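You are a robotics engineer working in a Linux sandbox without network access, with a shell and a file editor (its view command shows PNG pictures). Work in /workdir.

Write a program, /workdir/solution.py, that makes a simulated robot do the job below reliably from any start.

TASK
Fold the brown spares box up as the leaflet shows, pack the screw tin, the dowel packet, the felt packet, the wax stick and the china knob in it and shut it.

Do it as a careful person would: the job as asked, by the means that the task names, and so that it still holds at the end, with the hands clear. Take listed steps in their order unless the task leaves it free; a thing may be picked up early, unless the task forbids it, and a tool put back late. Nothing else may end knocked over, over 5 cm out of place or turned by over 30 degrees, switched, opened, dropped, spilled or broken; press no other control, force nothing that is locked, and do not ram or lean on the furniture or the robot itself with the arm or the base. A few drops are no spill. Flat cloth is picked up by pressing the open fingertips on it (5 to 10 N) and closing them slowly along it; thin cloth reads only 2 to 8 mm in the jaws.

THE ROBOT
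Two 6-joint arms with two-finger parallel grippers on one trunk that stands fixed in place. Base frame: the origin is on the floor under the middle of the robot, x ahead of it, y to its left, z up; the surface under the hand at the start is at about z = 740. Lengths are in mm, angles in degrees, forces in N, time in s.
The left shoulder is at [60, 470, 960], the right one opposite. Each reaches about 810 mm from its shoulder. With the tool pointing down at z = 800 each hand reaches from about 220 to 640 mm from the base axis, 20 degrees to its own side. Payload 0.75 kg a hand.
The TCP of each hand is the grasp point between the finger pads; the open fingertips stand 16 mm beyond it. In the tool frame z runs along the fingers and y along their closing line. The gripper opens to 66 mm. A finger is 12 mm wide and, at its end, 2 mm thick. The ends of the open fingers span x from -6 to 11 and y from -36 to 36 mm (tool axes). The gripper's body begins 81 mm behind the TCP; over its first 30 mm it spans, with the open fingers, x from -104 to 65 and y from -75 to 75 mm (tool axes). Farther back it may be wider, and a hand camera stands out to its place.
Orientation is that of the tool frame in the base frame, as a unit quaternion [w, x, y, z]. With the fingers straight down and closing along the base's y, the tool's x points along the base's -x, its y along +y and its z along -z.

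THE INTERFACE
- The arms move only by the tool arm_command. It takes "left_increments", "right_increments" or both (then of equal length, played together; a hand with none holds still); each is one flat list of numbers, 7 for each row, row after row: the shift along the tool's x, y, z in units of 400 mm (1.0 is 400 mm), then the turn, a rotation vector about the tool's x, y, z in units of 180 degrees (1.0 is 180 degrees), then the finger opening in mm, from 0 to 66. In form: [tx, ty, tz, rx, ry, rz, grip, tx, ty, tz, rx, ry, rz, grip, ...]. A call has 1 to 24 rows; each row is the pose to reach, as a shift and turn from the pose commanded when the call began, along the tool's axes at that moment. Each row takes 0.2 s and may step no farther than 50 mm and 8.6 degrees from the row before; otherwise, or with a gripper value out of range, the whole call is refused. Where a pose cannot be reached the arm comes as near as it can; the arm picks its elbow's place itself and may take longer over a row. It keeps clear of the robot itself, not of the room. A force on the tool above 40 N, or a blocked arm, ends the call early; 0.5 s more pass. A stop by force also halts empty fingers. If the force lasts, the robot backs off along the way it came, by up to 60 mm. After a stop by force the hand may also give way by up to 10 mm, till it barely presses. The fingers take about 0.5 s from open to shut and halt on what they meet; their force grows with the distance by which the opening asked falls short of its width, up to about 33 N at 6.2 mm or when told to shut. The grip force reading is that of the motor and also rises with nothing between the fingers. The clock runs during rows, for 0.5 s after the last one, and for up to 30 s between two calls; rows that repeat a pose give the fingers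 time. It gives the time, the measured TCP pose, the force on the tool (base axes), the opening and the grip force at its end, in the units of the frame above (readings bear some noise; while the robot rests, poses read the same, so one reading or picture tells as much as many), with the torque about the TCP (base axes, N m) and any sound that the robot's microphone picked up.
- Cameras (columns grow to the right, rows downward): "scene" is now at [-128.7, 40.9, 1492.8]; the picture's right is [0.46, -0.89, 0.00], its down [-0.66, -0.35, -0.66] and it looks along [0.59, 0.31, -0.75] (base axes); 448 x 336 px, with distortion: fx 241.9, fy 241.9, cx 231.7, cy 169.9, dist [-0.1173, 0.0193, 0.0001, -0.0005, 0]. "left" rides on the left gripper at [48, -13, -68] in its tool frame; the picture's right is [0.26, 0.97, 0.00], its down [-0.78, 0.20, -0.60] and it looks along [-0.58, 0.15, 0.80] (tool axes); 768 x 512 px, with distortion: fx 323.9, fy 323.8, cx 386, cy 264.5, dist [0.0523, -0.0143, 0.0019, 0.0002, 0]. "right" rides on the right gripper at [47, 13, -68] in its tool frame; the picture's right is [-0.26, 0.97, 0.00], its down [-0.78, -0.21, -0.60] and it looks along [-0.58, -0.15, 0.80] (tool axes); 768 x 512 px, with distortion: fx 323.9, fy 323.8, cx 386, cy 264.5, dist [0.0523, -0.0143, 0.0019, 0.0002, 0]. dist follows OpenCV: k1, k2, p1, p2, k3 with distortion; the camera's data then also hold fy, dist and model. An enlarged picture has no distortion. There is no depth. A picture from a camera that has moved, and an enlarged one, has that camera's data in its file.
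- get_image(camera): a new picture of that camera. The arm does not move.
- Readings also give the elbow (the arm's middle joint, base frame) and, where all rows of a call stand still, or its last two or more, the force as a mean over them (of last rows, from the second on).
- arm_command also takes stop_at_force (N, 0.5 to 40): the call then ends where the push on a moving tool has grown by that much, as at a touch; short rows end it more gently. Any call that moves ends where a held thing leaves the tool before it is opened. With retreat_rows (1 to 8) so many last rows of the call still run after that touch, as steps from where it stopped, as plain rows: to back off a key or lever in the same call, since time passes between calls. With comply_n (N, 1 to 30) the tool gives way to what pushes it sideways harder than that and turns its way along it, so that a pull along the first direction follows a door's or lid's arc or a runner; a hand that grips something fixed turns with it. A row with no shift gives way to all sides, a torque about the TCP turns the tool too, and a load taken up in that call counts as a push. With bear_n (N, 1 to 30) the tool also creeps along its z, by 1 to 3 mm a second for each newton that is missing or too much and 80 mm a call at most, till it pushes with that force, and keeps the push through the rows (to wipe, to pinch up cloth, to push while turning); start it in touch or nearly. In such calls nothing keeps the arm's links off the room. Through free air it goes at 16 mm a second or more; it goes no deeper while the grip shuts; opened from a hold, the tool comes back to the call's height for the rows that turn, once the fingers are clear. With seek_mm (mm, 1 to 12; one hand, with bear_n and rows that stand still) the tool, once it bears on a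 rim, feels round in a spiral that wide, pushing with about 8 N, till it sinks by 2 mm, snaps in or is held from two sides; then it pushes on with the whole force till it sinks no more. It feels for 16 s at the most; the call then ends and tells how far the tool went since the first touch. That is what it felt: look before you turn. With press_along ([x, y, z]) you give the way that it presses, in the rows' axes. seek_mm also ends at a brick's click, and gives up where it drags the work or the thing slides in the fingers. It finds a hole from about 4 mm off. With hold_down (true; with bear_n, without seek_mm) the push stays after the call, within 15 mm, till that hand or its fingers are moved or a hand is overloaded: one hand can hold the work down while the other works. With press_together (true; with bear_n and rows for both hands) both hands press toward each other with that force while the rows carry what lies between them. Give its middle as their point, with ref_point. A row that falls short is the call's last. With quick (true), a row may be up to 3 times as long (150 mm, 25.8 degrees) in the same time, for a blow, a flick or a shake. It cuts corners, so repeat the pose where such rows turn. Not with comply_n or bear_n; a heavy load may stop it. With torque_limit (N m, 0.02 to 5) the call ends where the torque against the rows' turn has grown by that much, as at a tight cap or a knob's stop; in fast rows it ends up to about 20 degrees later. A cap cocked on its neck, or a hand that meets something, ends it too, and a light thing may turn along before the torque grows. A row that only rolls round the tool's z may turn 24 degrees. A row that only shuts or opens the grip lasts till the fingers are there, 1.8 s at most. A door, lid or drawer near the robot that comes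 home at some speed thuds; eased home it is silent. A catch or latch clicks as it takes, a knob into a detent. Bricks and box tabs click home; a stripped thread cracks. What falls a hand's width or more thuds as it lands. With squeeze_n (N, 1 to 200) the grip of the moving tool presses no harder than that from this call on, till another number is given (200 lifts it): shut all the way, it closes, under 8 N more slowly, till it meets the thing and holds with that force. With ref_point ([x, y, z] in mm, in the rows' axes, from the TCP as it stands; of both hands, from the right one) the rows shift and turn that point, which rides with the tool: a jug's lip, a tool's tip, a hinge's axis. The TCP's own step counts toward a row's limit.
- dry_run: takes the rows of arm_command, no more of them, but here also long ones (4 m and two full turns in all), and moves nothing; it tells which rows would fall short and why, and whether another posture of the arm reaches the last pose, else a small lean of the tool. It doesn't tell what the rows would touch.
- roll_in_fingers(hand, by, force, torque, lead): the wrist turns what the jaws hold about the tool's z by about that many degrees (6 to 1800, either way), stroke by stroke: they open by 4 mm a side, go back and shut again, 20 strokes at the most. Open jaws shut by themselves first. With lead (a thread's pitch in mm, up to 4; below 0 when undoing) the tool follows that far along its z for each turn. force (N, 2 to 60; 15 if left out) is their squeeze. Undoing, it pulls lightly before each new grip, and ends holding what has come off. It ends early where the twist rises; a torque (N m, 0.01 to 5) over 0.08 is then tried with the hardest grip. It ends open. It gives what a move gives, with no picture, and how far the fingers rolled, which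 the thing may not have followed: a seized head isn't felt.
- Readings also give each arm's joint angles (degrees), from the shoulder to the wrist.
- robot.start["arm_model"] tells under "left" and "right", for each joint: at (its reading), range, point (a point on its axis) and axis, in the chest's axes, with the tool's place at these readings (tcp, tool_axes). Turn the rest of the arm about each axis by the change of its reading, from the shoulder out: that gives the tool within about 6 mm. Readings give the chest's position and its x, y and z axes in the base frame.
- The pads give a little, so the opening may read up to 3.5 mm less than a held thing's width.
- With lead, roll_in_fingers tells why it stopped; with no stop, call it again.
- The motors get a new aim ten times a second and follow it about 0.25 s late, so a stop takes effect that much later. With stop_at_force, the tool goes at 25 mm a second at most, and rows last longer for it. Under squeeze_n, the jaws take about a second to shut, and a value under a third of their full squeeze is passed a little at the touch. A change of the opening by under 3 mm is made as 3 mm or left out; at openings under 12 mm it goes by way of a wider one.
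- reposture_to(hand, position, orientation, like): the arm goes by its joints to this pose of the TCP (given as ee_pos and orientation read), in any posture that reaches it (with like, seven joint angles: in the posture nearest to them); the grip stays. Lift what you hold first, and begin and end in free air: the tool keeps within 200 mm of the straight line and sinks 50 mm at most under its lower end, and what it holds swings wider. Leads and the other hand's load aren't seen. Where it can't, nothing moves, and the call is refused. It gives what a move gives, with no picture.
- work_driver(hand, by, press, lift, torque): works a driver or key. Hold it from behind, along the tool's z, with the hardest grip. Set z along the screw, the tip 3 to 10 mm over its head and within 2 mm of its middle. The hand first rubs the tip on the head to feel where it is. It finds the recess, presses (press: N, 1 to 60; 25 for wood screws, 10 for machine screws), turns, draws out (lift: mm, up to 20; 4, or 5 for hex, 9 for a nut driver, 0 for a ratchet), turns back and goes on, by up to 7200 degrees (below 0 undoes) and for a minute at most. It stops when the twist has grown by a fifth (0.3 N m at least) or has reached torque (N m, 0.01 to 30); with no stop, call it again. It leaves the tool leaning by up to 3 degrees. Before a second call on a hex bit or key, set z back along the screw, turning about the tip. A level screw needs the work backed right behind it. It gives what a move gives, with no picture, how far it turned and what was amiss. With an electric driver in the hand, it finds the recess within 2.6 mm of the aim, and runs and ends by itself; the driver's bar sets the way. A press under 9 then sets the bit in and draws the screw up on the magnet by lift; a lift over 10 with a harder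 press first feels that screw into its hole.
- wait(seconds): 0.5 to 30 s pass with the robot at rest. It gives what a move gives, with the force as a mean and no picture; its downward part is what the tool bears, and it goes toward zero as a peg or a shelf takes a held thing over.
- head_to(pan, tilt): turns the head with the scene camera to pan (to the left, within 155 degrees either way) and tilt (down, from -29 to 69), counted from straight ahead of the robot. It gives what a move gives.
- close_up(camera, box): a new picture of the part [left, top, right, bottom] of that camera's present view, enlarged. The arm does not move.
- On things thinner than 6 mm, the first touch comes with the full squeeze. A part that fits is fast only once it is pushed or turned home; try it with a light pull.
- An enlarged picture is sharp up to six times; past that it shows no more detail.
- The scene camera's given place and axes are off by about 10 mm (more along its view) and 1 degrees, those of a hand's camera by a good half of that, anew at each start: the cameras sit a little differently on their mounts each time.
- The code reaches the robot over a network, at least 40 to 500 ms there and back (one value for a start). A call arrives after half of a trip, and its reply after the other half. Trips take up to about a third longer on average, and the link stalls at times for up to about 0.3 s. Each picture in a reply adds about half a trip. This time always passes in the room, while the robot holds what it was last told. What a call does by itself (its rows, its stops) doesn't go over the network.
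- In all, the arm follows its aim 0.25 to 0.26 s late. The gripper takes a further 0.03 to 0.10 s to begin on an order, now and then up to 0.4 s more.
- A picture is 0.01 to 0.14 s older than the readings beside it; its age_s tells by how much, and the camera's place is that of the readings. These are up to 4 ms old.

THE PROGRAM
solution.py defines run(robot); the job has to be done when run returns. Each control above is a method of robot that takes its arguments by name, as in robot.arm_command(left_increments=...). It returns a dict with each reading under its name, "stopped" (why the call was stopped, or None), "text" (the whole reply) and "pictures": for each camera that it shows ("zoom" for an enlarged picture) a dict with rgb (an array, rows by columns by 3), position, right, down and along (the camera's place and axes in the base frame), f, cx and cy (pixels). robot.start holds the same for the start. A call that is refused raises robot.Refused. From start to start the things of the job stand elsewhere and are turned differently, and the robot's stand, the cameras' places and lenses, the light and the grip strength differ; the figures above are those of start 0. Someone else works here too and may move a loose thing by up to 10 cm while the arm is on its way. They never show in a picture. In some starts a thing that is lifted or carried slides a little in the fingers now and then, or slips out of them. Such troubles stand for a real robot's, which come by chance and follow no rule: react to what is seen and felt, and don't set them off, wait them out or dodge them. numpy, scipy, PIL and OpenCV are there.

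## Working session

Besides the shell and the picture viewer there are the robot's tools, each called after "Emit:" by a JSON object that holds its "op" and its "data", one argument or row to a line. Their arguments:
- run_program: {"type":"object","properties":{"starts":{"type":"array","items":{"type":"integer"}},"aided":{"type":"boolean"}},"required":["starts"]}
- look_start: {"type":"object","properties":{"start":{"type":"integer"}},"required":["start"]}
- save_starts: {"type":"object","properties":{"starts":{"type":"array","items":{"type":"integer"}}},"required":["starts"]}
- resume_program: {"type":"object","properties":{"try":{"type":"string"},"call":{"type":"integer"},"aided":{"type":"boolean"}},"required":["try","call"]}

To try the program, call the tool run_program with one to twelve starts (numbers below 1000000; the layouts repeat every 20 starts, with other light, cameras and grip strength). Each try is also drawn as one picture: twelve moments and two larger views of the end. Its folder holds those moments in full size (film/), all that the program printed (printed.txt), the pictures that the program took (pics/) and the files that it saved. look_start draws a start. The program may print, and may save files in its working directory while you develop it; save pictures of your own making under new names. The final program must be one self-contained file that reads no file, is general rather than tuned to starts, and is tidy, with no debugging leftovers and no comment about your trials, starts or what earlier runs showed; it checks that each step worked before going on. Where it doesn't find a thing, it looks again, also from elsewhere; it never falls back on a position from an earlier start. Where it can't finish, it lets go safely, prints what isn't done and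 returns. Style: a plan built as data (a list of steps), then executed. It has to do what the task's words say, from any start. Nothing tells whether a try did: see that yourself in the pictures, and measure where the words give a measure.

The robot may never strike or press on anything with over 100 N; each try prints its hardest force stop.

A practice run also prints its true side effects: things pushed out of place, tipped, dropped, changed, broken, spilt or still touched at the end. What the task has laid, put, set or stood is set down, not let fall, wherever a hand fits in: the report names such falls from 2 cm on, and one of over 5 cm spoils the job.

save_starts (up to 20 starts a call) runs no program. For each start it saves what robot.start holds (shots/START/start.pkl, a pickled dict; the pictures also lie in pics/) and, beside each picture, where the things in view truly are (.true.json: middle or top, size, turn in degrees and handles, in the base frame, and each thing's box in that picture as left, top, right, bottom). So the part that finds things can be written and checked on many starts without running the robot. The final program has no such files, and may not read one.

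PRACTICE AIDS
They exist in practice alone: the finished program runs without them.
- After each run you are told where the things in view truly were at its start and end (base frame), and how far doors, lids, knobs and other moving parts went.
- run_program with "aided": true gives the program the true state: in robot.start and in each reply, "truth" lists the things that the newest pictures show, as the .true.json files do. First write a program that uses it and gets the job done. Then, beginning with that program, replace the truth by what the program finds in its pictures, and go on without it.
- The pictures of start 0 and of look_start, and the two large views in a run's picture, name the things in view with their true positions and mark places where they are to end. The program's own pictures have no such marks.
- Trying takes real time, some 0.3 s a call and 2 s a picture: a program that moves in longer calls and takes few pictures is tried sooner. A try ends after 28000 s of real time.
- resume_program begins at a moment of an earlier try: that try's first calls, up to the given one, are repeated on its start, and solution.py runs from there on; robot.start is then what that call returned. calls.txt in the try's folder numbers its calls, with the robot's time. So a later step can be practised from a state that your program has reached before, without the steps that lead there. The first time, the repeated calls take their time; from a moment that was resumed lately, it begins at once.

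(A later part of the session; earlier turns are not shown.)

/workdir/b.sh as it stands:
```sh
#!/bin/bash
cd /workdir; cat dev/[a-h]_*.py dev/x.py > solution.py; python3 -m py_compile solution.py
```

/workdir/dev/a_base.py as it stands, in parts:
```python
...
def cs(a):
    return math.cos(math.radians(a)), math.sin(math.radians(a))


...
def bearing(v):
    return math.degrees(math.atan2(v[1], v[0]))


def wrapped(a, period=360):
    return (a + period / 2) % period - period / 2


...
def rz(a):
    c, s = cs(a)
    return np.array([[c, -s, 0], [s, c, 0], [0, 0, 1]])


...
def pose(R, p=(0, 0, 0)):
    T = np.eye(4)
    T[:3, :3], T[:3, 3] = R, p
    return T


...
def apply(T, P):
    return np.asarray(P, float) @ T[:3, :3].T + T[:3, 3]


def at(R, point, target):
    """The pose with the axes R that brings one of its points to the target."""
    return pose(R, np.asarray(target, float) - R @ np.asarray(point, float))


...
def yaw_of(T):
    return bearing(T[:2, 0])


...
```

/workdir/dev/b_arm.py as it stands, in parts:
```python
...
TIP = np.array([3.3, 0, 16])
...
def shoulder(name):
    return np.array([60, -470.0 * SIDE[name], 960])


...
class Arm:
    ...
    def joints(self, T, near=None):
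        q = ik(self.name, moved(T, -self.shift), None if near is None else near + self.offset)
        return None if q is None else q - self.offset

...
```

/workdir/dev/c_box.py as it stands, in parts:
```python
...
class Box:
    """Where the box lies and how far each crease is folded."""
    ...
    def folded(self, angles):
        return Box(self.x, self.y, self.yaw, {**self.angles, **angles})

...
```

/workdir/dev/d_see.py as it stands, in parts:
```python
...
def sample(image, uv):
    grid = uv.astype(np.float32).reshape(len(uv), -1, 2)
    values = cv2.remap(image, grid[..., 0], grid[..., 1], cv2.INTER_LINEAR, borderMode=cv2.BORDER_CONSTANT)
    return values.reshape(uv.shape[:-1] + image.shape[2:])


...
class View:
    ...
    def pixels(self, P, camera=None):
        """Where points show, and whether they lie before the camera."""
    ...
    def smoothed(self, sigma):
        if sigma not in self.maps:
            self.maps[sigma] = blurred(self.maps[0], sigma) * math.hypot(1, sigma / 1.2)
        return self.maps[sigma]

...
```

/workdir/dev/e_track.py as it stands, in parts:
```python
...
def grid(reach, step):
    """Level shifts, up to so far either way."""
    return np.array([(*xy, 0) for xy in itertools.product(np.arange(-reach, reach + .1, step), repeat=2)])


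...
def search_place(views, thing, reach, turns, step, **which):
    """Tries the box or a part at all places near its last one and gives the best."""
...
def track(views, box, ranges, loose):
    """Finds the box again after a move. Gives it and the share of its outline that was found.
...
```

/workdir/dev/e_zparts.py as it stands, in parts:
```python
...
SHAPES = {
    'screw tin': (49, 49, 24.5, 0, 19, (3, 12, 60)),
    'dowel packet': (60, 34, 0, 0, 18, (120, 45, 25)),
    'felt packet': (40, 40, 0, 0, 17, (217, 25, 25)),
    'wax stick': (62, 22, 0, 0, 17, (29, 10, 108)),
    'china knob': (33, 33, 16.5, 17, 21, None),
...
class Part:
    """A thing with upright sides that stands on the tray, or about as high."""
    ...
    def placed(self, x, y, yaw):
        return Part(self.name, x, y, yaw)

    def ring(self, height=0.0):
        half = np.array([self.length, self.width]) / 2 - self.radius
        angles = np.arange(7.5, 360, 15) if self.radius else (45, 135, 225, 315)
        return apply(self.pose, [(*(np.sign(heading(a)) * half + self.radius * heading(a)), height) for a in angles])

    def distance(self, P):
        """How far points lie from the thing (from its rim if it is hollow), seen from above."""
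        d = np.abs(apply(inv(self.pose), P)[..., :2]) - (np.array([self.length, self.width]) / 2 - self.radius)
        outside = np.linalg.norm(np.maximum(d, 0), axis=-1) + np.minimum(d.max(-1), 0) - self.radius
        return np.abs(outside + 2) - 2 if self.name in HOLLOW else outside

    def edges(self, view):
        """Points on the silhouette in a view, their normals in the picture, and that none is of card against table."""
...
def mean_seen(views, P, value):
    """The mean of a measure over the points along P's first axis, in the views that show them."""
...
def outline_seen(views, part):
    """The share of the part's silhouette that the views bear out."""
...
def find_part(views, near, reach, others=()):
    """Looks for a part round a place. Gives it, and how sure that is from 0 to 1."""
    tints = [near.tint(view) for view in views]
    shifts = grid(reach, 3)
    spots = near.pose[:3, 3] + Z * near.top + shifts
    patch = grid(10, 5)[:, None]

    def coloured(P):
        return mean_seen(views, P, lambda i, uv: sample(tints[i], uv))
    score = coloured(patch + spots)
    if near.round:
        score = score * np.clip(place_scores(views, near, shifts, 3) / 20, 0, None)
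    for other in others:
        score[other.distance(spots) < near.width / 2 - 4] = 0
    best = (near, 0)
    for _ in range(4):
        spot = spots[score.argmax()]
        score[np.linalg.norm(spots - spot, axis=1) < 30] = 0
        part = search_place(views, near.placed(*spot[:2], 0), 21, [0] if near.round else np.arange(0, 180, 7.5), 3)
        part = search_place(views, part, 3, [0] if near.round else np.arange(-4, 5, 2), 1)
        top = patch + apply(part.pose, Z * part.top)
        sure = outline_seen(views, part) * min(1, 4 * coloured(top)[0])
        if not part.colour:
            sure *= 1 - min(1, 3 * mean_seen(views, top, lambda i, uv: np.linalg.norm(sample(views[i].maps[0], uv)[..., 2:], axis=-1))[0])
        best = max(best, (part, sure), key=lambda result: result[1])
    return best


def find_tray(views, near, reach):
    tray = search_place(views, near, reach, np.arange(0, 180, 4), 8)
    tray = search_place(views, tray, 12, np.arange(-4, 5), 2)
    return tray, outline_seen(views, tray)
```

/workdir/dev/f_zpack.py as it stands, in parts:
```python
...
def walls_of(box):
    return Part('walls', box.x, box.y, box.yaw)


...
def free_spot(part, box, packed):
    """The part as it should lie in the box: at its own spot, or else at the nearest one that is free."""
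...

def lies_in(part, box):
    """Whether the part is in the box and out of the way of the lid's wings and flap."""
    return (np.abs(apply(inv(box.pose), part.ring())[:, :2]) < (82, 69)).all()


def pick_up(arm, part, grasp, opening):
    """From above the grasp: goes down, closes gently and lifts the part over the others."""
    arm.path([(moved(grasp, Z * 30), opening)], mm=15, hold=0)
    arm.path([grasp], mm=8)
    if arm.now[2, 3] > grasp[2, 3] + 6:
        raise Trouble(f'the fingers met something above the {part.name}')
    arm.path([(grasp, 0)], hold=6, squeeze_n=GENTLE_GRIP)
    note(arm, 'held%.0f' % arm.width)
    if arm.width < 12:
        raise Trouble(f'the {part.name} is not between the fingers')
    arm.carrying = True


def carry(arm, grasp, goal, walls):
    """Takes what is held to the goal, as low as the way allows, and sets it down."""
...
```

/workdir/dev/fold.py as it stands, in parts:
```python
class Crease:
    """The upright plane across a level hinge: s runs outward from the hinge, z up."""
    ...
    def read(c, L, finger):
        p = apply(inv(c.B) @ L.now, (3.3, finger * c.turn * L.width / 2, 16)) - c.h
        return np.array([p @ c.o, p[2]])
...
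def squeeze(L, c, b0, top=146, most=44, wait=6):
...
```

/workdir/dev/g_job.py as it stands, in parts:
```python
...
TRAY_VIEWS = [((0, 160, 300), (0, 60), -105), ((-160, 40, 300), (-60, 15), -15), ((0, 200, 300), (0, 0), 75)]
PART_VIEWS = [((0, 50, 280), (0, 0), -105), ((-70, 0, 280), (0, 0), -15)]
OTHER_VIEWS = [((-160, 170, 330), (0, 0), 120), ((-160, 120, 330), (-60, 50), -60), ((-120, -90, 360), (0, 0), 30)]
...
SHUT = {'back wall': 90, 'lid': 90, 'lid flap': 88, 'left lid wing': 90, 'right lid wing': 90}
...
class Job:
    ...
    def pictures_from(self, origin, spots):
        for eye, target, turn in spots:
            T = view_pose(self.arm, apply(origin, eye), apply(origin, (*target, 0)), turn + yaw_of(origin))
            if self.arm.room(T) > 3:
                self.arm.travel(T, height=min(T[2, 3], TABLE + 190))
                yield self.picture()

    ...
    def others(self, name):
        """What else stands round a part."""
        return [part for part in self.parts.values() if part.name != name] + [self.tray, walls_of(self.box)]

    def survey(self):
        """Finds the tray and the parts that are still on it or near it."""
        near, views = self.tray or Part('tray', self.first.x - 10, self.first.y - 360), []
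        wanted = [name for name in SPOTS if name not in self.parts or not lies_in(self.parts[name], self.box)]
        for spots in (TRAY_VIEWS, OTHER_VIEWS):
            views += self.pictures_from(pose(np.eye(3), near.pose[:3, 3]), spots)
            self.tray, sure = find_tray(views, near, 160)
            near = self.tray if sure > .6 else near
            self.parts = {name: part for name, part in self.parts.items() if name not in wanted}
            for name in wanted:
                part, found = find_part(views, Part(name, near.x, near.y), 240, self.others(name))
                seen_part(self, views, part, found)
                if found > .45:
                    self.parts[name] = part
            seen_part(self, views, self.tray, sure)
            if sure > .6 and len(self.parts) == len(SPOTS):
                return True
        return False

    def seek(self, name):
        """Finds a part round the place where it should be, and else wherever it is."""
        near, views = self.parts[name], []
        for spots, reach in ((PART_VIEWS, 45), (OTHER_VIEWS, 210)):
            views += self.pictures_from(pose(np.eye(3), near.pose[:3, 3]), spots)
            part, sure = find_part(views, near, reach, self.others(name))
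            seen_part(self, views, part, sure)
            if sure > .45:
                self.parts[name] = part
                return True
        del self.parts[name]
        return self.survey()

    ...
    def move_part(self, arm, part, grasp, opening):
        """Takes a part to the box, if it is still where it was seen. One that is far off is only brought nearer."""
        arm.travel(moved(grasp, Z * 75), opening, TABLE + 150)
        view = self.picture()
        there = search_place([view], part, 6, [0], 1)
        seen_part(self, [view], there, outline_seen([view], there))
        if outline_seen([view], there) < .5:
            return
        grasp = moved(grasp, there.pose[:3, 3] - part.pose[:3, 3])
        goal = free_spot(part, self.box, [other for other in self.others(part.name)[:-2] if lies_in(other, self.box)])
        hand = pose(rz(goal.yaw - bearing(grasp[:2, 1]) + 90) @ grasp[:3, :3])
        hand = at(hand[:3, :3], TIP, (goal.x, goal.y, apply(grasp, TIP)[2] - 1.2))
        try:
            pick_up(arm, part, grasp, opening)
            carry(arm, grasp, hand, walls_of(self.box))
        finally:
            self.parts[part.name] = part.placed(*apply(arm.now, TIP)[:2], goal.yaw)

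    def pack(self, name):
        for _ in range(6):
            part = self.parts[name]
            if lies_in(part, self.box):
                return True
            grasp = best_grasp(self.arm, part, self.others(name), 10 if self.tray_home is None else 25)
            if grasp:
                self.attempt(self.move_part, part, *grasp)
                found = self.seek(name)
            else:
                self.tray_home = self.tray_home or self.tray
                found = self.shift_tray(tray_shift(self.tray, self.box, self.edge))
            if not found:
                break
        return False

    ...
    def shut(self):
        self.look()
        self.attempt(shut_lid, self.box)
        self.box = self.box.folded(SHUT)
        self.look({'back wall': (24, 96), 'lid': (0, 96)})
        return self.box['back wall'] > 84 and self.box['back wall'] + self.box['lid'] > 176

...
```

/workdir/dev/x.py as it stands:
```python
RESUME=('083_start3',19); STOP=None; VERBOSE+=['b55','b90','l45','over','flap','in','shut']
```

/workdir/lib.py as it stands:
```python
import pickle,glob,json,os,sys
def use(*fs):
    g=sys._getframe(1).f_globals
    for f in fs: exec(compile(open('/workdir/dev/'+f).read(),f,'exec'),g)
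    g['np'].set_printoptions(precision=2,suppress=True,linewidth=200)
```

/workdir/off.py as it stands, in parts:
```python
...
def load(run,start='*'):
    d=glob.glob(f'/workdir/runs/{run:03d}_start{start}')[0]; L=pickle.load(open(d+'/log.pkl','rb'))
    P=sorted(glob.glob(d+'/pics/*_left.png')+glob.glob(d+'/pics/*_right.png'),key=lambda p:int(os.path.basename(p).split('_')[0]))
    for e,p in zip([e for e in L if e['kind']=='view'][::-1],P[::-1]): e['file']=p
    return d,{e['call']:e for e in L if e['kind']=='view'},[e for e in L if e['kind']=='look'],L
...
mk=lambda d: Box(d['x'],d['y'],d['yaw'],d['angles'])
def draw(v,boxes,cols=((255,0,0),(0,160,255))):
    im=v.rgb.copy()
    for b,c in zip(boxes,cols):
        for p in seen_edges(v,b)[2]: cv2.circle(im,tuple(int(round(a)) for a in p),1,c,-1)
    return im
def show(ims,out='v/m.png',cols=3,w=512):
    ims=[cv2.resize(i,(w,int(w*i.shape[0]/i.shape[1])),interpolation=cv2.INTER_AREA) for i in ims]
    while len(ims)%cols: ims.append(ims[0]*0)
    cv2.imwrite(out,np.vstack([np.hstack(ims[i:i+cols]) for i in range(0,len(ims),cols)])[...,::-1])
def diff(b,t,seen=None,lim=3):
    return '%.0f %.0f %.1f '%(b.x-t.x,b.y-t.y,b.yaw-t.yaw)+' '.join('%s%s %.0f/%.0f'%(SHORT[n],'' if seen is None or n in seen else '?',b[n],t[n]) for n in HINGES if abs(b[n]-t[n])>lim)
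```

View /workdir/v/m.png

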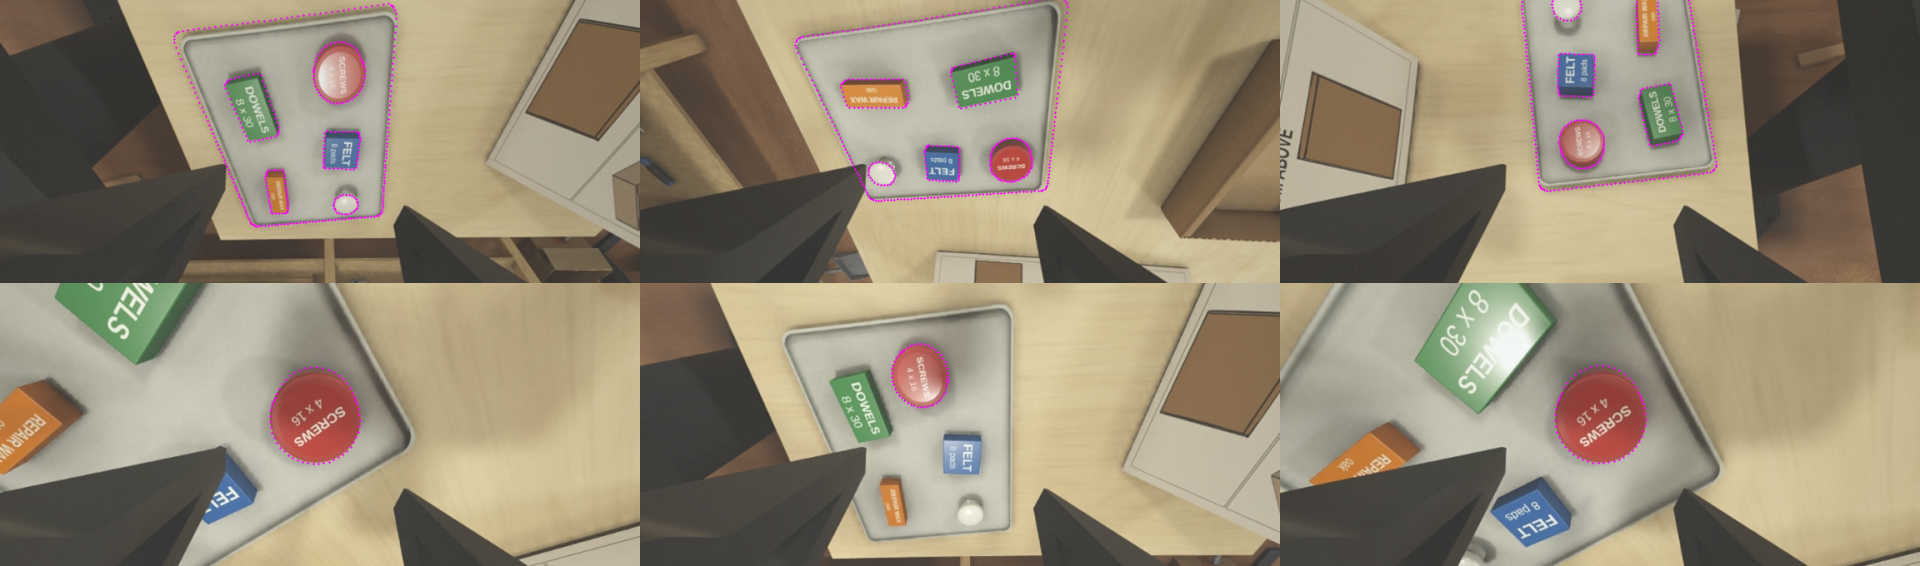

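```bash
cd /workdir; python3 - <<'EOF'
s=open('dev/e_zparts.py').read()
a=s.index('def find_tray')
s=s[:a]+'''def find_tray(views, near, reach):
    """Finds the tray by its edges, then sets its outline where its grey meets the table's yellow."""
    tray = search_place(views, near, reach, np.arange(0, 180, 4), 8)
    shifts, turns = grid(12, 1), np.arange(-4, 4.1, .5)
    score = np.zeros((len(turns), len(shifts)))
    for view in views:
        yellow = view.log[..., 0] - view.log[..., 2]
        for i, turn in enumerate(turns):
            P, normal, _ = tray.placed(tray.x, tray.y, tray.yaw + turn).edges(view)
            uv, aside = view.pixels(P[::2, None] + shifts), 2 * normal[::2, None]
            score[i] += (np.clip(sample(yellow, uv + aside) - sample(yellow, uv - aside), -.2, .2) * sample(view.clear, uv)).sum(0)
    i, j = np.unravel_index(score.argmax(), score.shape)
    tray = tray.placed(tray.x + shifts[j, 0], tray.y + shifts[j, 1], tray.yaw + turns[i])
    return tray, outline_seen(views, tray)


'''
s=s.replace("lambda i, uv: np.linalg.norm(sample(views[i].maps[0], uv)[..., 2:], axis=-1))[0])","lambda i, uv: np.linalg.norm(sample(views[i].smoothed(1.5), uv)[..., 2:], axis=-1))[0])")
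s=s.replace("sure *= 1 - min(1, 3 * mean_seen(views, top,","sure *= 1 - min(1, 2 * mean_seen(views, (top + top.mean(0)) / 2,")
open('dev/e_zparts.py','w').write(s)
EOF
cat > t19.py <<'EOF'
from off import *
sets=[]
for s in (7,17,5,16,18,12):
    d,V,K,L=load(84,s); sets.append((d,list(V.values())[-4:-1],L[-1]['gauge'],list(V.values())))
d,V,K,L=load(85); P=[e for e in L if e['kind']=='part']
for i in (0,6): sets.append((d,[V[c] for c in P[i]['calls']],L[0]['gauge'],[V[c] for c in P[i]['calls']]))
for d,E,G,A in sets:
    vs=[view(d,e) for e in E]; T={}; t0=time.time()
    for e in A: T.update(e['truth'])
    out=''; others=[]
    for n in ['tray']+list(SHAPES)[:5]:
        t=T[n if n!='tray' else 'flat grey tray']; p=apply(G,t['centre'])
        f,q=find_tray(vs,Part(n,430,10),120) if n=='tray' else find_part(vs,Part(n,430,10),240,others)
        others.append(f); out+=' | %s %.2f'%(n[:4],q)+(' %.0f %.0f %.1f'%(f.x-p[0],f.y-p[1],wrapped(f.yaw-t['yaw']-yaw_of(G),180)) if n=='tray' or math.dist(p[:2],(f.x,f.y))>5 else '')
    print(d[-8:],out,'false:',[round(float(find_part(vs,Part(n,430,10),240,others+[Part('screw tin',o.x,o.y) for o in others[1:]])[1]),2) for n in list(SHAPES)[:5]],'%.0fs'%(time.time()-t0))
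EOF
python3 t19.py
```

```text
4_start7  | tray 0.98 3 0 -0.2 | scre 0.97 | dowe 0.99 | felt 1.00 | wax  1.00 | chin 0.81 false: [0.0, 0.0, 0.0, 0.46, 0.4] 6s
_start17  | tray 0.87 1 1 0.2 | scre 0.98 | dowe 0.99 | felt 1.00 | wax  0.51 | chin 0.91 false: [0.5, 0.62, 0.51, 0.24, 0.51] 6s
4_start5  | tray 0.93 1 -0 -0.1 | scre 0.96 | dowe 0.99 | felt 1.00 | wax  0.98 | chin 0.95 false: [0.0, 0.7, 0.0, 0.61, 0.4] 5s
_start16  | tray 0.97 1 0 0.4 | scre 1.00 | dowe 0.99 | felt 0.98 | wax  1.00 | chin 0.89 false: [0.0, 0.73, 0.0, 0.73, 0.46] 5s
_start18  | tray 0.83 1 0 0.0 | scre 1.00 | dowe 1.00 | felt 0.98 | wax  0.99 | chin 0.81 false: [0.0, 0.68, 0.09, 0.48, 0.6] 5s
_start12  | tray 0.87 1 1 0.3 | scre 0.99 | dowe 0.97 | felt 1.00 | wax  0.90 | chin 0.68 false: [0.0, 0.69, 0.48, 0.75, 0.46] 6s
5_start3  | tray 0.80 2 2 0.5 | scre 1.00 | dowe 1.00 | felt 1.00 | wax  1.00 | chin 0.71 false: [0.0, 0.58, 0.0, 1.0, 0.39] 6s
5_start3  | tray 0.93 1 3 0.0 | scre 1.00 | dowe 1.00 | felt 1.00 | wax  1.00 | chin 0.77 false: [0.0, 0.5, 0.45, 1.0, 0.37] 9s
```

```bash
cd /workdir; python3 - <<'EOF'
s=open('dev/e_zparts.py').read()
s=s.replace("""        if not part.colour:
            sure *=""","""        sure *= all(other.distance(part.pose[:3, 3]) > part.width / 2 - 6 for other in others)
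        if not part.colour:
            sure *=""")
open('dev/e_zparts.py','w').write(s)
s=open('dev/f_zpack.py').read()
s=s.replace('''def lies_in(part, box):''','''def nearer_spot(part, things):
    """The part at a free place that is better to reach."""
    def cost(there):
        room = min(thing.distance(there.ring()).min() for thing in things)
        return np.linalg.norm(there.pose[:3, 3] - shoulder('left')) - 30 * min(room, 16)
    return min((part.placed(part.x + dx, part.y + dy, part.yaw) for dx, dy, _ in grid(60, 6) + (-50, 70, 0)), key=cost)


def lies_in(part, box):''')
s=s.replace('''def pick_up(arm''','''def setting_down(grasp, goal):
    """The hand's pose that sets what it took at the grasp down as the goal lies."""
    R = rz(goal.yaw + 90 - bearing(grasp[:2, 1])) @ grasp[:3, :3]
    return at(R, TIP, (goal.x, goal.y, apply(grasp, TIP)[2] - 1))


def pick_up(arm''')
open('dev/f_zpack.py','w').write(s)
s=open('dev/g_job.py').read()
a=s.index("        goal = free_spot(part, self.box, [other"); b=s.index("        try:\n            pick_up")
s=s[:a]+'''        if -grasp[2, 2] < cs(17)[0]:
            goal = nearer_spot(part.placed(part.x, part.y, bearing(grasp[:2, 1]) - 90), self.others(part.name))
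        else:
            goal = free_spot(part, self.box, [other for other in self.parts.values() if lies_in(other, self.box)])
'''+s[b:]
s=s.replace("carry(arm, grasp, hand, walls_of(self.box))","carry(arm, grasp, setting_down(grasp, goal), walls_of(self.box))")
s=s.replace("10 if self.tray_home is None else 25","10 if self.tray_home is None else 35")
s=s.replace("""        for spots in (TRAY_VIEWS, OTHER_VIEWS):
            views += self.pictures_from(pose(np.eye(3), near.pose[:3, 3]), spots)""","""        for spots, least in ((TRAY_VIEWS, .68), (OTHER_VIEWS, .45)):
            views += self.pictures_from(pose(np.eye(3), near.pose[:3, 3]), spots)""").replace("if found > .45:","if found > least:")
s=s.replace("""        for spots, reach in ((PART_VIEWS, 45), (OTHER_VIEWS, 210)):""","""        for spots, reach, least in ((PART_VIEWS, 45, .62), (OTHER_VIEWS, 210, .45)):""").replace("if sure > .45:","if sure > least:")
s=s.replace("""        self.box = self.box.folded(SHUT)
""","""        self.box, self.loose = self.box.folded(SHUT), set()
""")
open('dev/g_job.py','w').write(s)
EOF
python3 t19.py | sed 's/.*wax/wax/'; echo "RESUME=None; STOP=None" > dev/x.py; ./b.sh
```

```text
wax  1.00 | chin 0.81 false: [0.0, 0.0, 0.0, 0.46, 0.39] 6s
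wax  0.51 | chin 0.91 false: [0.0, 0.0, 0.0, 0.24, 0.51] 5s
wax  0.98 | chin 0.95 false: [0.0, 0.01, 0.0, 0.0, 0.4] 6s
wax  1.00 | chin 0.89 false: [0.0, 0.0, 0.0, 0.0, 0.46] 6s
wax  0.99 | chin 0.81 false: [0.0, 0.0, 0.0, 0.48, 0.6] 6s
wax  0.90 | chin 0.68 false: [0.0, 0.0, 0.0, 0.0, 0.46] 6s
wax  1.00 | chin 0.71 false: [0.0, 0.07, 0.0, 0.06, 0.39] 5s
wax  1.00 | chin 0.77 false: [0.0, 0.01, 0.0, 0.0, 0.37] 9s
```

Emit:
{"op": "run_program", "data": {
  "starts": [0,7,16,18],
  "aided": true
}}

```text
start 0: the program ran to its end; ended at 385 s after 265 calls; force stops 1, the hardest at 40 N; side effects: none; picture: runs/086_start0/film.png
truly, at the start (base frame, mm): brown spares box middle [469.0, 388.0, 741.0], turned 36.0 degrees; screw tin middle [464.0, 103.0, 753.0], turned -92.0 degrees; brown spares box inside top [468.0, 389.0, 743.0], turned 36.0 degrees; dowel packet middle [371.0, 82.0, 753.0], turned -86.0 degrees; felt packet middle [458.0, 19.0, 752.0], turned -100.0 degrees; wax stick middle [366.0, -34.0, 752.0], turned -97.0 degrees; china knob middle [457.0, -59.0, 756.0], turned -92.0 degrees; flat grey tray middle [414.0, 22.0, 745.0], turned -92.0 degrees; brown spares box left side middle [369.0, 315.0, 741.0], turned to 0.0 degrees (shut 90.0, open 0.0); brown spares box left front ear middle [432.0, 228.0, 741.0], turned to -0.0 degrees (shut 90.0, open 0.0); brown spares box left back ear middle [305.0, 402.0, 741.0], turned to 0.0 degrees (shut 90.0, open 0.0); brown spares box front wall middle [533.0, 300.0, 741.0], turned to -0.0 degrees (shut 90.0, open 0.0); brown spares box wall top middle [551.0, 275.0, 741.0], turned to -0.0 degrees (shut 90.0, open 0.0); brown spares box inner wall middle [569.0, 250.0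, 741.0], turned to -0.0 degrees (shut 90.0, open 0.0); brown spares box back wall middle [404.0, 476.0, 741.0], turned to -0.0 degrees (shut 90.0, open 0.0); brown spares box left lid wing middle [250.0, 496.0, 741.0], turned to 0.0 degrees (shut 90.0, open 0.0)
truly, at the end (base frame, mm): brown spares box middle [516.0, 424.0, 742.0], turned 33.0 degrees; screw tin middle [464.0, 103.0, 753.0], turned -92.0 degrees; brown spares box inside top [515.0, 426.0, 743.0], turned 33.0 degrees; dowel packet middle [371.0, 82.0, 753.0], turned -86.0 degrees; felt packet middle [458.0, 19.0, 752.0], turned -100.0 degrees; wax stick middle [366.0, -34.0, 752.0], turned -97.0 degrees; china knob middle [457.0, -59.0, 756.0], turned -92.0 degrees; brown spares box left front ear middle [487.0, 278.0, 768.0], turned to -11.0 degrees (shut 90.0, open 0.0); brown spares box left side middle [433.0, 370.0, 769.0], turned to 84.9 degrees (shut 90.0, open 0.0); brown spares box front wall middle [575.0, 333.0, 742.0], turned to 0.1 degrees (shut 90.0, open 0.0); brown spares box wall top middle [592.0, 307.0, 742.0], turned to 0.1 degrees (shut 90.0, open 0.0); brown spares box inner wall middle [609.0, 281.0, 742.0], turned to 0.1 degrees (shut 90.0, open 0.0); brown spares box left back ear middle [370.0, 457.0, 768.0], turned to -10.9 degrees (shut 90.0, open 0.0); brown spares box back wall middle [456.0, 516.0, 742.0], turned to -0.0 degrees (shut 90.0, open 0.0); brown spares box right front ear middle [678.0, 402.0, 742.0], turned to 0.0 degrees (shut 90.0, open 0.0); box leaflet middle [777.0, 197.0, 873.0], turned -100.0 degrees
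truly, parts that move: brown spares box left side turns from 90 (shut) to 0 (open) degrees: 0 at the start, 0 to 145.5 on the way, 84.9 at the end; brown spares box left front ear turns from 90 (shut) to 0 (open) degrees: -0 at the start, -25.8 to -0 on the way, -11 at the end; brown spares box left back ear turns from 90 (shut) to 0 (open) degrees: 0 at the start, -25.7 to 0 on the way, -10.9 at the end; brown spares box front wall turns from 90 (shut) to 0 (open) degrees: -0 at the start, -0 to 0.2 on the way, 0.1 at the end; brown spares box wall top turns from 90 (shut) to 0 (open) degrees: -0 at the start, -0 to 0.1 on the way, 0.1 at the end; brown spares box inner wall turns from 90 (shut) to 0 (open) degrees: -0 at the start, -0 to 0.1 on the way, 0.1 at the end; brown spares box back wall turns from 90 (shut) to 0 (open) degrees: -0 at the start, -0 to -0 on the way, -0 at the end; brown spares box left lid wing turns from 90 (shut) to 0 (open) degrees: 0 at the start, 0 to 0 on the way, 0 at the end

0@0 
1@1 calibrated 0.85 
2@61 lifted >ls=9| sq60 >ls=40 ERR ls:40/30| Trying again: stopped in row 2 (left hand): the force on the tool passed its limit at 40 N (the readings are from after the stop); the commanded pose is now the measured one
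>ls=36 B+19+17-2| sq121 >ls=69 B+8+6-1| sq150 >ls=82 lfe=-10 lbe=-10 B+13+7-1| Trying again: the left side is not between the fingers
> B+63+26+33| Trying again: the left side is not between the fingers
> B+64+26+33| Trying again: the left side is not between the fingers
> B+63+26+33| Trying again: the left side is not between the fingers
> B+64+26+33| FAILED raise the sides

start 7: the program ran to its end; ended at 892 s after 574 calls; force stops 0; side effects: none; picture: runs/086_start7/film.png
truly, at the start (base frame, mm): brown spares box middle [423.0, 401.0, 741.0], turned 30.0 degrees; screw tin middle [457.0, 99.0, 753.0], turned -93.0 degrees; brown spares box inside top [423.0, 403.0, 743.0], turned 30.0 degrees; dowel packet middle [363.0, 80.0, 753.0], turned -87.0 degrees; felt packet middle [450.0, 15.0, 752.0], turned -101.0 degrees; wax stick middle [357.0, -36.0, 752.0], turned -98.0 degrees; china knob middle [447.0, -63.0, 756.0], turned -93.0 degrees; brown spares box back wall middle [369.0, 496.0, 741.0], turned to -0.0 degrees (shut 90.0, open 0.0); brown spares box left back ear middle [262.0, 432.0, 741.0], turned to 0.0 degrees (shut 90.0, open 0.0); brown spares box left side middle [316.0, 339.0, 741.0], turned to 0.0 degrees (shut 90.0, open 0.0); brown spares box right back ear middle [477.0, 556.0, 741.0], turned to 0.0 degrees (shut 90.0, open 0.0); brown spares box right side middle [531.0, 463.0, 741.0], turned to -0.0 degrees (shut 90.0, open 0.0); brown spares box lid middle [317.0, 586.0, 741.0], turned to -0.0 degrees (shut 90.0, open 0.0); brown spares box front wall middle [478.0, 306.0, 741.0], turned to -0.0 degrees (shut 90.0, open 0.0); brown spares box left lid wing middle [217.0, 532.0, 741.0], turned to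 0.0 degrees (shut 90.0, open 0.0); brown spares box left front ear middle [370.0, 246.0, 741.0], turned to -0.0 degrees (shut 90.0, open 0.0)
truly, at the end (base frame, mm): brown spares box middle [451.0, 412.0, 742.0], turned 0.0 degrees; screw tin middle [457.0, 99.0, 753.0], turned -93.0 degrees; brown spares box inside top [451.0, 413.0, 743.0], turned 0.0 degrees; dowel packet middle [363.0, 80.0, 753.0], turned -87.0 degrees; felt packet middle [450.0, 15.0, 752.0], turned -101.0 degrees; wax stick middle [357.0, -36.0, 752.0], turned -98.0 degrees; china knob middle [447.0, -63.0, 756.0], turned -93.0 degrees; brown spares box right front ear middle [534.0, 317.0, 775.0], turned to 54.3 degrees (shut 90.0, open 0.0); brown spares box left front ear middle [376.0, 316.0, 771.0], turned to 54.4 degrees (shut 90.0, open 0.0); brown spares box wall top middle [452.0, 272.0, 742.0], turned to -0.0 degrees (shut 90.0, open 0.0); brown spares box front wall middle [451.0, 302.0, 742.0], turned to 0.0 degrees (shut 90.0, open 0.0); brown spares box inner wall middle [452.0, 241.0, 742.0], turned to 0.0 degrees (shut 90.0, open 0.0); brown spares box right side middle [556.0, 412.0, 768.0], turned to 71.1 degrees (shut 90.0, open 0.0); brown spares box left side middle [352.0, 411.0, 769.0], turned to 84.8 degrees (shut 90.0, open 0.0); brown spares box right back ear middle [528.0, 495.0, 777.0], turned to 81.4 degrees (shut 90.0, open 0.0); brown spares box left back ear middle [380.0, 492.0, 772.0], turned to 85.4 degrees (shut 90.0, open 0.0)
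truly, parts that move: brown spares box back wall turns from 90 (shut) to 0 (open) degrees: -0 at the start, -0 to 0.1 on the way, -0 at the end; brown spares box left back ear turns from 90 (shut) to 0 (open) degrees: 0 at the start, -27.9 to 145.9 on the way, 85.4 at the end; brown spares box left side turns from 90 (shut) to 0 (open) degrees: 0 at the start, 0 to 146.8 on the way, 84.8 at the end; brown spares box right back ear turns from 90 (shut) to 0 (open) degrees: 0 at the start, -16.2 to 141.8 on the way, 81.4 at the end; brown spares box right side turns from 90 (shut) to 0 (open) degrees: -0 at the start, -0 to 143.7 on the way, 71.1 at the end; brown spares box lid turns from 90 (shut) to 0 (open) degrees: -0 at the start, -0.1 to 0.2 on the way, 0 at the end; brown spares box front wall turns from 90 (shut) to 0 (open) degrees: -0 at the start, -0.1 to 0.1 on the way, 0 at the end; brown spares box left lid wing turns from 90 (shut) to 0 (open) degrees: 0 at the start, 0 to 0.1 on the way, 0.1 at the end

0@0 
1@1 calibrated 0.78 
2@61 lifted >rs=18 B-10-5-0| sq71 >rs=32 B-14-5-0| sq122 >rs=70 B-9-3-0| sq149 >rs=84 rfe=-4 B-13-5-0| Trying again: the right side is not between the fingers
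>rbe=-4 B-73-28+30| Trying again: the right side is not between the fingers
> B-74-28+30| >| lifted >ls=20 B+15+2+1| sq74 >ls=39| sq121 >ls=70| sq149 >ls=84 lfe=-12 lbe=-12 B+11+1+1| 
3@349 ear148 >ls=95 lfe=91 B-4+34-2| 
4@380 ear148 >rs=95 rfe=95 B+0+33+2| 
5@411 ear149 >ls=78 lbe=73 q0.64 ERR lfe:91/55 lbe:73/80| ear149 >ls=70 rs=84 lfe=55 rfe=54 lbe=84| 
6@469 ear148 >rs=71 rbe=82| 
7@500 Trying again: the left side is not between the fingers
>ls=79 B+26+68+4| Trying again: the left side is not between the fingers
> B+30+69+4| Trying again: the left side is not between the fingers
> B+32+69+4| >ls=84| FAILED make room for the front wall

start 16: the program ran to its end; ended at 1431 s after 863 calls; force stops 0; side effects: none; picture: runs/086_start16/film.png
truly, at the start (base frame, mm): brown spares box middle [448.0, 349.0, 741.0], turned -3.0 degrees; screw tin middle [406.0, 44.0, 753.0], turned -19.0 degrees; brown spares box inside top [448.0, 351.0, 743.0], turned -3.0 degrees; dowel packet middle [400.0, -51.0, 753.0], turned -13.0 degrees; felt packet middle [486.0, 15.0, 752.0], turned -27.0 degrees; wax stick middle [510.0, -88.0, 752.0], turned -24.0 degrees; china knob middle [560.0, -8.0, 756.0], turned -19.0 degrees; flat grey tray middle [470.0, -26.0, 745.0], turned -19.0 degrees; brown spares box inner wall middle [440.0, 179.0, 741.0], turned to -0.0 degrees (shut 90.0, open 0.0); brown spares box left front ear middle [319.0, 247.0, 741.0], turned to -0.0 degrees (shut 90.0, open 0.0); brown spares box wall top middle [441.0, 209.0, 741.0], turned to -0.0 degrees (shut 90.0, open 0.0); brown spares box front wall middle [443.0, 240.0, 741.0], turned to -0.0 degrees (shut 90.0, open 0.0); brown spares box left side middle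 [324.0, 355.0, 741.0], turned to 0.0 degrees (shut 90.0, open 0.0); brown spares box right front ear middle [567.0, 236.0, 741.0], turned to -0.0 degrees (shut 90.0, open 0.0)
truly, at the end (base frame, mm): brown spares box middle [437.0, 439.0, 742.0], turned -3.0 degrees; screw tin middle [406.0, 44.0, 753.0], turned -19.0 degrees; brown spares box inside top [437.0, 441.0, 743.0], turned -3.0 degrees; dowel packet middle [400.0, -51.0, 753.0], turned -13.0 degrees; felt packet middle [486.0, 15.0, 752.0], turned -27.0 degrees; wax stick middle [510.0, -88.0, 752.0], turned -24.0 degrees; china knob middle [560.0, -8.0, 756.0], turned -19.0 degrees; brown spares box wall top middle [433.0, 361.0, 797.0], turned to 81.9 degrees (shut 90.0, open 0.0); brown spares box front wall middle [433.0, 357.0, 769.0], turned to 89.6 degrees (shut 90.0, open 0.0); brown spares box inner wall middle [433.0, 364.0, 770.0], turned to 97.3 degrees (shut 90.0, open 0.0); brown spares box right side middle [534.0, 434.0, 769.0], turned to 89.4 degrees (shut 90.0, open 0.0); brown spares box left side middle [340.0, 444.0, 769.0], turned to 88.8 degrees (shut 90.0, open 0.0); brown spares box right back ear middle [509.0, 519.0, 769.0], turned to 78.3 degrees (shut 90.0, open 0.0); brown spares box left back ear middle [373.0, 526.0, 770.0], turned to 80.0 degrees (shut 90.0, open 0.0); brown spares box back wall middle [443.0, 548.0, 742.0], turned to -0.1 degrees (shut 90.0, open 0.0); box leaflet middle [762.0, 201.0, 873.0], turned -88.0 degrees
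truly, parts that move: brown spares box inner wall turns from 90 (shut) to 0 (open) degrees: -0 at the start, -2.3 to 109.1 on the way, 97.3 at the end; brown spares box left front ear turns from 90 (shut) to 0 (open) degrees: -0 at the start, -25.9 to 153.4 on the way, 89.6 at the end; brown spares box wall top turns from 90 (shut) to 0 (open) degrees: -0 at the start, -0.1 to 149.8 on the way, 81.9 at the end; brown spares box front wall turns from 90 (shut) to 0 (open) degrees: -0 at the start, -0.1 to 114.6 on the way, 89.6 at the end; brown spares box left side turns from 90 (shut) to 0 (open) degrees: 0 at the start, 0 to 145.2 on the way, 88.8 at the end; brown spares box right front ear turns from 90 (shut) to 0 (open) degrees: -0 at the start, -22.2 to 153.3 on the way, 89.6 at the end; brown spares box left back ear turns from 90 (shut) to 0 (open) degrees: 0 at the start, -25.9 to 141.1 on the way, 80 at the end; brown spares box back wall turns from 90 (shut) to 0 (open) degrees: -0 at the start, -0.3 to 0.1 on the way, -0.1 at the end

0@0 
1@1 calibrated 0.96 
2@60 lifted >ls=24 B+9+0+0| sq80 >ls=43| sq121 >ls=70| sq150 >ls=85 lfe=-10 lbe=-10 B+16-0+0| >| lifted >rs=23 B-11+1-0| sq79 >rs=35 B-22+2-0| sq122 >rs=71 B-9+1-0| sq150 >rs=86 rfe=-7 rbe=-8 B-13+2-1| 
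3@314 ear149 >ls=73 lfe=81| 
4@345 ear150 >rs=96 rfe=94 B+1+37+3| 
5@376 ear135 >lbe=81| 
6@407 ear148 >rs=76 rfe=55 rbe=80| 
7@437 >ls=85| 
8@457 lifted >wt=8 B-1+9-0| sq55 >wt=20| sq70 >wt=30| sq85 >wt=41| sq121 >wt=67| sq149 >wt=88| 
9@624 lifted >lfe=91 rfe=98 fw=22 B-0+9-0 ERR rfe:98/55| sq76 >ls=82 lfe=81 fw=31 wt=82 B-2+10-1 ERR rfe:98/64 fw:31/37| sq89 >lfe=87 fw=47 wt=73 ERR rfe:95/75| sq114 >ls=71 rs=67 fw=64 q0.69 ERR rfe:101/88| 
10@736 sq95 >ls=86 lfe=101 wt=70 ERR lfe:101/90 rfe:101/88| 
11@760 sq95 >rs=87 rfe=89 ERR lfe:101/90| 
12@784 roof a10 a20 a35 a50 a65 pinch1 open >ls=90 rs=91 lfe=85 rfe=85 fw=89 wt=85 iw=66 ERR wt:85/70 iw:66/109| roof a10 a20 a35 a50 a65 pinch0 open >iw=66 B+2+8-0 ERR wt:85/70 iw:66/109| roof a10 a20 a35 a50 a65 pinch0 open click >rfe=97 iw=67 B+2+8-0 ERR iw:67/97| FAILED roll the front wall over the ears

start 18: the program ran to its end; ended at 626 s after 414 calls; force stops 0; side effects: spares left front ear is still touched; picture: runs/086_start18/film.png
truly, at the start (base frame, mm): brown spares box middle [489.0, 378.0, 741.0], turned 15.0 degrees; screw tin middle [372.0, -31.0, 753.0], turned 68.0 degrees; brown spares box inside top [489.0, 379.0, 743.0], turned 15.0 degrees; dowel packet middle [466.0, -43.0, 753.0], turned 74.0 degrees; felt packet middle [406.0, 47.0, 752.0], turned 60.0 degrees; wax stick middle [510.0, 65.0, 752.0], turned 63.0 degrees; china knob middle [433.0, 120.0, 756.0], turned 68.0 degrees; flat grey tray middle [446.0, 29.0, 745.0], turned 68.0 degrees; brown spares box left side middle [369.0, 346.0, 741.0], turned to 0.0 degrees (shut 90.0, open 0.0); brown spares box left front ear middle [397.0, 242.0, 741.0], turned to -0.0 degrees (shut 90.0, open 0.0); brown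 spares box front wall middle [517.0, 272.0, 741.0], turned to -0.0 degrees (shut 90.0, open 0.0); brown spares box left back ear middle [342.0, 450.0, 741.0], turned to 0.0 degrees (shut 90.0, open 0.0); brown spares box wall top middle [525.0, 242.0, 741.0], turned to -0.0 degrees (shut 90.0, open 0.0); brown spares box back wall middle [461.0, 483.0, 741.0], turned to -0.0 degrees (shut 90.0, open 0.0); brown spares box inner wall middle [533.0, 213.0, 741.0], turned to -0.0 degrees (shut 90.0, open 0.0); brown spares box right side middle [609.0, 410.0, 741.0], turned to 0.0 degrees (shut 90.0, open 0.0)
truly, at the end (base frame, mm): brown spares box middle [305.0, 414.0, 742.0], turned -11.0 degrees; screw tin middle [372.0, -31.0, 753.0], turned 68.0 degrees; brown spares box inside top [305.0, 416.0, 743.0], turned -11.0 degrees; dowel packet middle [466.0, -43.0, 753.0], turned 74.0 degrees; felt packet middle [406.0, 47.0, 752.0], turned 60.0 degrees; wax stick middle [510.0, 65.0, 752.0], turned 63.0 degrees; china knob middle [433.0, 120.0, 756.0], turned 68.0 degrees; brown spares box right side middle [404.0, 394.0, 769.0], turned to 80.0 degrees (shut 90.0, open 0.0); brown spares box right back ear middle [426.0, 500.0, 769.0], turned to -0.7 degrees (shut 90.0, open 0.0); brown spares box right front ear middle [384.0, 289.0, 769.0], turned to -0.7 degrees (shut 90.0, open 0.0); brown spares box back wall middle [326.0, 521.0, 742.0], turned to -0.0 degrees (shut 90.0, open 0.0); brown spares box left side middle [207.0, 434.0, 769.0], turned to 82.5 degrees (shut 90.0, open 0.0); brown spares box front wall middle [284.0, 307.0, 742.0], turned to 0.1 degrees (shut 90.0, open 0.0); brown spares box wall top middle [277.0, 277.0, 742.0], turned to 0.0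 degrees (shut 90.0, open 0.0); brown spares box left back ear middle [224.0, 540.0, 768.0], turned to -7.8 degrees (shut 90.0, open 0.0); brown spares box left front ear middle [185.0, 328.0, 769.0], turned to -2.3 degrees (shut 90.0, open 0.0)
truly, parts that move: brown spares box left side turns from 90 (shut) to 0 (open) degrees: 0 at the start, 0 to 144.3 on the way, 82.5 at the end; brown spares box left front ear turns from 90 (shut) to 0 (open) degrees: -0 at the start, -21.6 to -0 on the way, -2.3 at the end; brown spares box front wall turns from 90 (shut) to 0 (open) degrees: -0 at the start, -0 to 0.1 on the way, 0.1 at the end; brown spares box left back ear turns from 90 (shut) to 0 (open) degrees: 0 at the start, -21.7 to 0 on the way, -7.8 at the end; brown spares box wall top turns from 90 (shut) to 0 (open) degrees: -0 at the start, -0 to -0 on the way, 0 at the end; brown spares box back wall turns from 90 (shut) to 0 (open) degrees: -0 at the start, -0 to 0.1 on the way, -0 at the end; brown spares box inner wall turns from 90 (shut) to 0 (open) degrees: -0 at the start, -0 to -0 on the way, 0 at the end; brown spares box right side turns from 90 (shut) to 0 (open) degrees: 0 at the start, 0 to 137 on the way, 80 at the end

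0@0 
1@1 calibrated 0.94 
2@56 lifted >ls=19 B+8+2+0| sq73 >ls=38| sq121 >ls=67| sq149 >ls=80 lfe=-7 lbe=-7 B+16+2-0| >ls=84| lifted >rs=-0 B-9+1-1| lifted >rs=11 B-10+1-0| sq62 >rs=30 B-16+3-1| sq90 >rs=52| sq149 >rs=79 B-20+5-3| Trying again: a path leaves the reach of the arm
>ls=79 rs=79 B-24+4-2| Trying again: a path leaves the reach of the arm
>ls=85 rs=79 B-20+4-2| Trying again: a path leaves the reach of the arm
>rs=79 B-20+4-2| sq149 Trying again: a path leaves the reach of the arm
RAISED a path leaves the reach of the arm
FAILED raise the sides
```

```bash
cd /workdir; cat > t20.py <<'EOF'
from off import *; use('f_fold.py')
note=lambda *a:None
class Ghost(Arm):
    def __init__(s): s.name='left'; s.offset=np.zeros(6); s.shift=np.zeros(3); s.way=np.zeros(6); s.extra_press=0; s.grip=s.width=66; s.q=s.aim_q=np.array([0,20,90,0,70,0.]); s.force=np.zeros(3); s.Q=[]
    def wait(s,t): pass
    def swing(s,T): s.q=s.aim_q=s.joints(T)
    def send(s,rows,**o): s.q=s.aim_q; s.Q+=[r[0] for r in rows]; s.grip=s.width=rows[-1][1] if rows else s.grip
for x in (450,410,385,350):
  for y in (330,370,400,440,470):
    out=''
    for turn in (1,-1):
        g=Ghost(); c=Crease(g,Box(x,y,-4),'right side'); ch=c.turn==turn; c.turn=turn
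        try: squeeze(g,c,79,150); r='ok '
        except Trouble: r='BAD'
        Q=np.array(g.Q); out+=' | %s%s q4 %d..%d q5 %d..%d q6 %d..%d'%('*' if ch else ' ',r,*np.array([Q.min(0),Q.max(0)]).T[3:].ravel())
    print(x,y,out)
EOF
python3 t20.py; cat > t16.py <<'EOF'
from off import *
d,V,K,L=load(int(sys.argv[1]),sys.argv[2]); ims=[]
for i in map(int,sys.argv[3:]):
    k=K[i]; vs=[view(d,V[c]) for c in k['calls']]; p=mk(k['prior']); t=mk(k['true'])
    box,q=track(vs,p,k['ranges'] or {},k['loose']); print(i,diff(box,t,k['seen']))
    t=t.placed(box.x,box.y,box.yaw)
    ims+=[draw(v,[t,box],((0,160,255),(255,0,0)))[:330] for v in vs[:3]]
show(ims,cols=3,w=640)
EOF
python3 t16.py 86 0 1; cp v/m.png v/m2.png; python3 t16.py 86 16 22; python3 -c "
import cv2,numpy as np; cv2.imwrite('v/m.png',np.vstack([cv2.imread('v/m2.png'),cv2.imread('v/m.png')]))"
```

```text
450 330  | *ok  q4 -139..0 q5 9..75 q6 -76..68 |  BAD q4 -46..0 q5 11..75 q6 0..152
450 370  | *ok  q4 -154..0 q5 5..73 q6 -81..77 |  BAD q4 -44..0 q5 8..73 q6 0..145
450 400  | *ok  q4 -164..0 q5 3..73 q6 -84..82 |  BAD q4 -36..0 q5 6..73 q6 0..132
450 440  |  BAD q4 -8..0 q5 4..72 q6 -89..0 | *ok  q4 -3..0 q5 -22..72 q6 0..93
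450 470  |  BAD q4 0..30 q5 5..72 q6 -124..0 | *ok  q4 0..170 q5 2..72 q6 -85..86
410 330  | *ok  q4 -141..0 q5 9..72 q6 -75..73 |  BAD q4 -21..0 q5 17..72 q6 0..128
410 370  | *ok  q4 -154..0 q5 6..72 q6 -80..80 |  BAD q4 -17..0 q5 14..72 q6 0..118
410 400  | *ok  q4 -164..0 q5 3..72 q6 -83..84 |  BAD q4 -11..0 q5 13..72 q6 0..108
410 440  |  BAD q4 -155..0 q5 0..72 q6 -88..66 | *BAD q4 -64..87 q5 -27..72 q6 0..154
410 470  | *BAD q4 0..6 q5 12..72 q6 -99..0 |  ok  q4 0..171 q5 1..72 q6 -87..86
385 330  | *ok  q4 -141..0 q5 9..72 q6 -74..76 |  BAD q4 -27..0 q5 15..72 q6 0..135
385 370  | *ok  q4 -154..0 q5 6..72 q6 -79..82 |  BAD q4 -23..0 q5 12..72 q6 0..125
385 400  | *ok  q4 -164..0 q5 3..72 q6 -83..86 |  BAD q4 -16..0 q5 10..72 q6 0..114
385 440  |  BAD q4 -168..0 q5 0..72 q6 -88..80 | *BAD q4 -1..0 q5 9..72 q6 0..92
385 470  |  BAD q4 0..8 q5 9..72 q6 -102..0 | *ok  q4 0..172 q5 1..72 q6 -88..86
350 330  | *ok  q4 -140..0 q5 10..72 q6 -72..80 |  BAD q4 -39..0 q5 12..72 q6 0..149
350 370  | *ok  q4 -153..0 q5 6..72 q6 -78..85 |  BAD q4 -37..0 q5 9..72 q6 0..142
350 400  |  ok  q4 -163..0 q5 4..72 q6 -82..88 | *BAD q4 -31..0 q5 7..72 q6 0..130
350 440  |  BAD q4 -171..0 q5 0..72 q6 -88..83 | *BAD q4 -82..87 q5 -36..72 q6 0..173
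350 470  | *BAD q4 0..16 q5 5..72 q6 -109..0 |  ok  q4 0..172 q5 1..72 q6 -89..86
1 -0 0 -0.0 ls 40/30
22 -0 -0 -0.0 lfe 87/82 rfe 95/75
```

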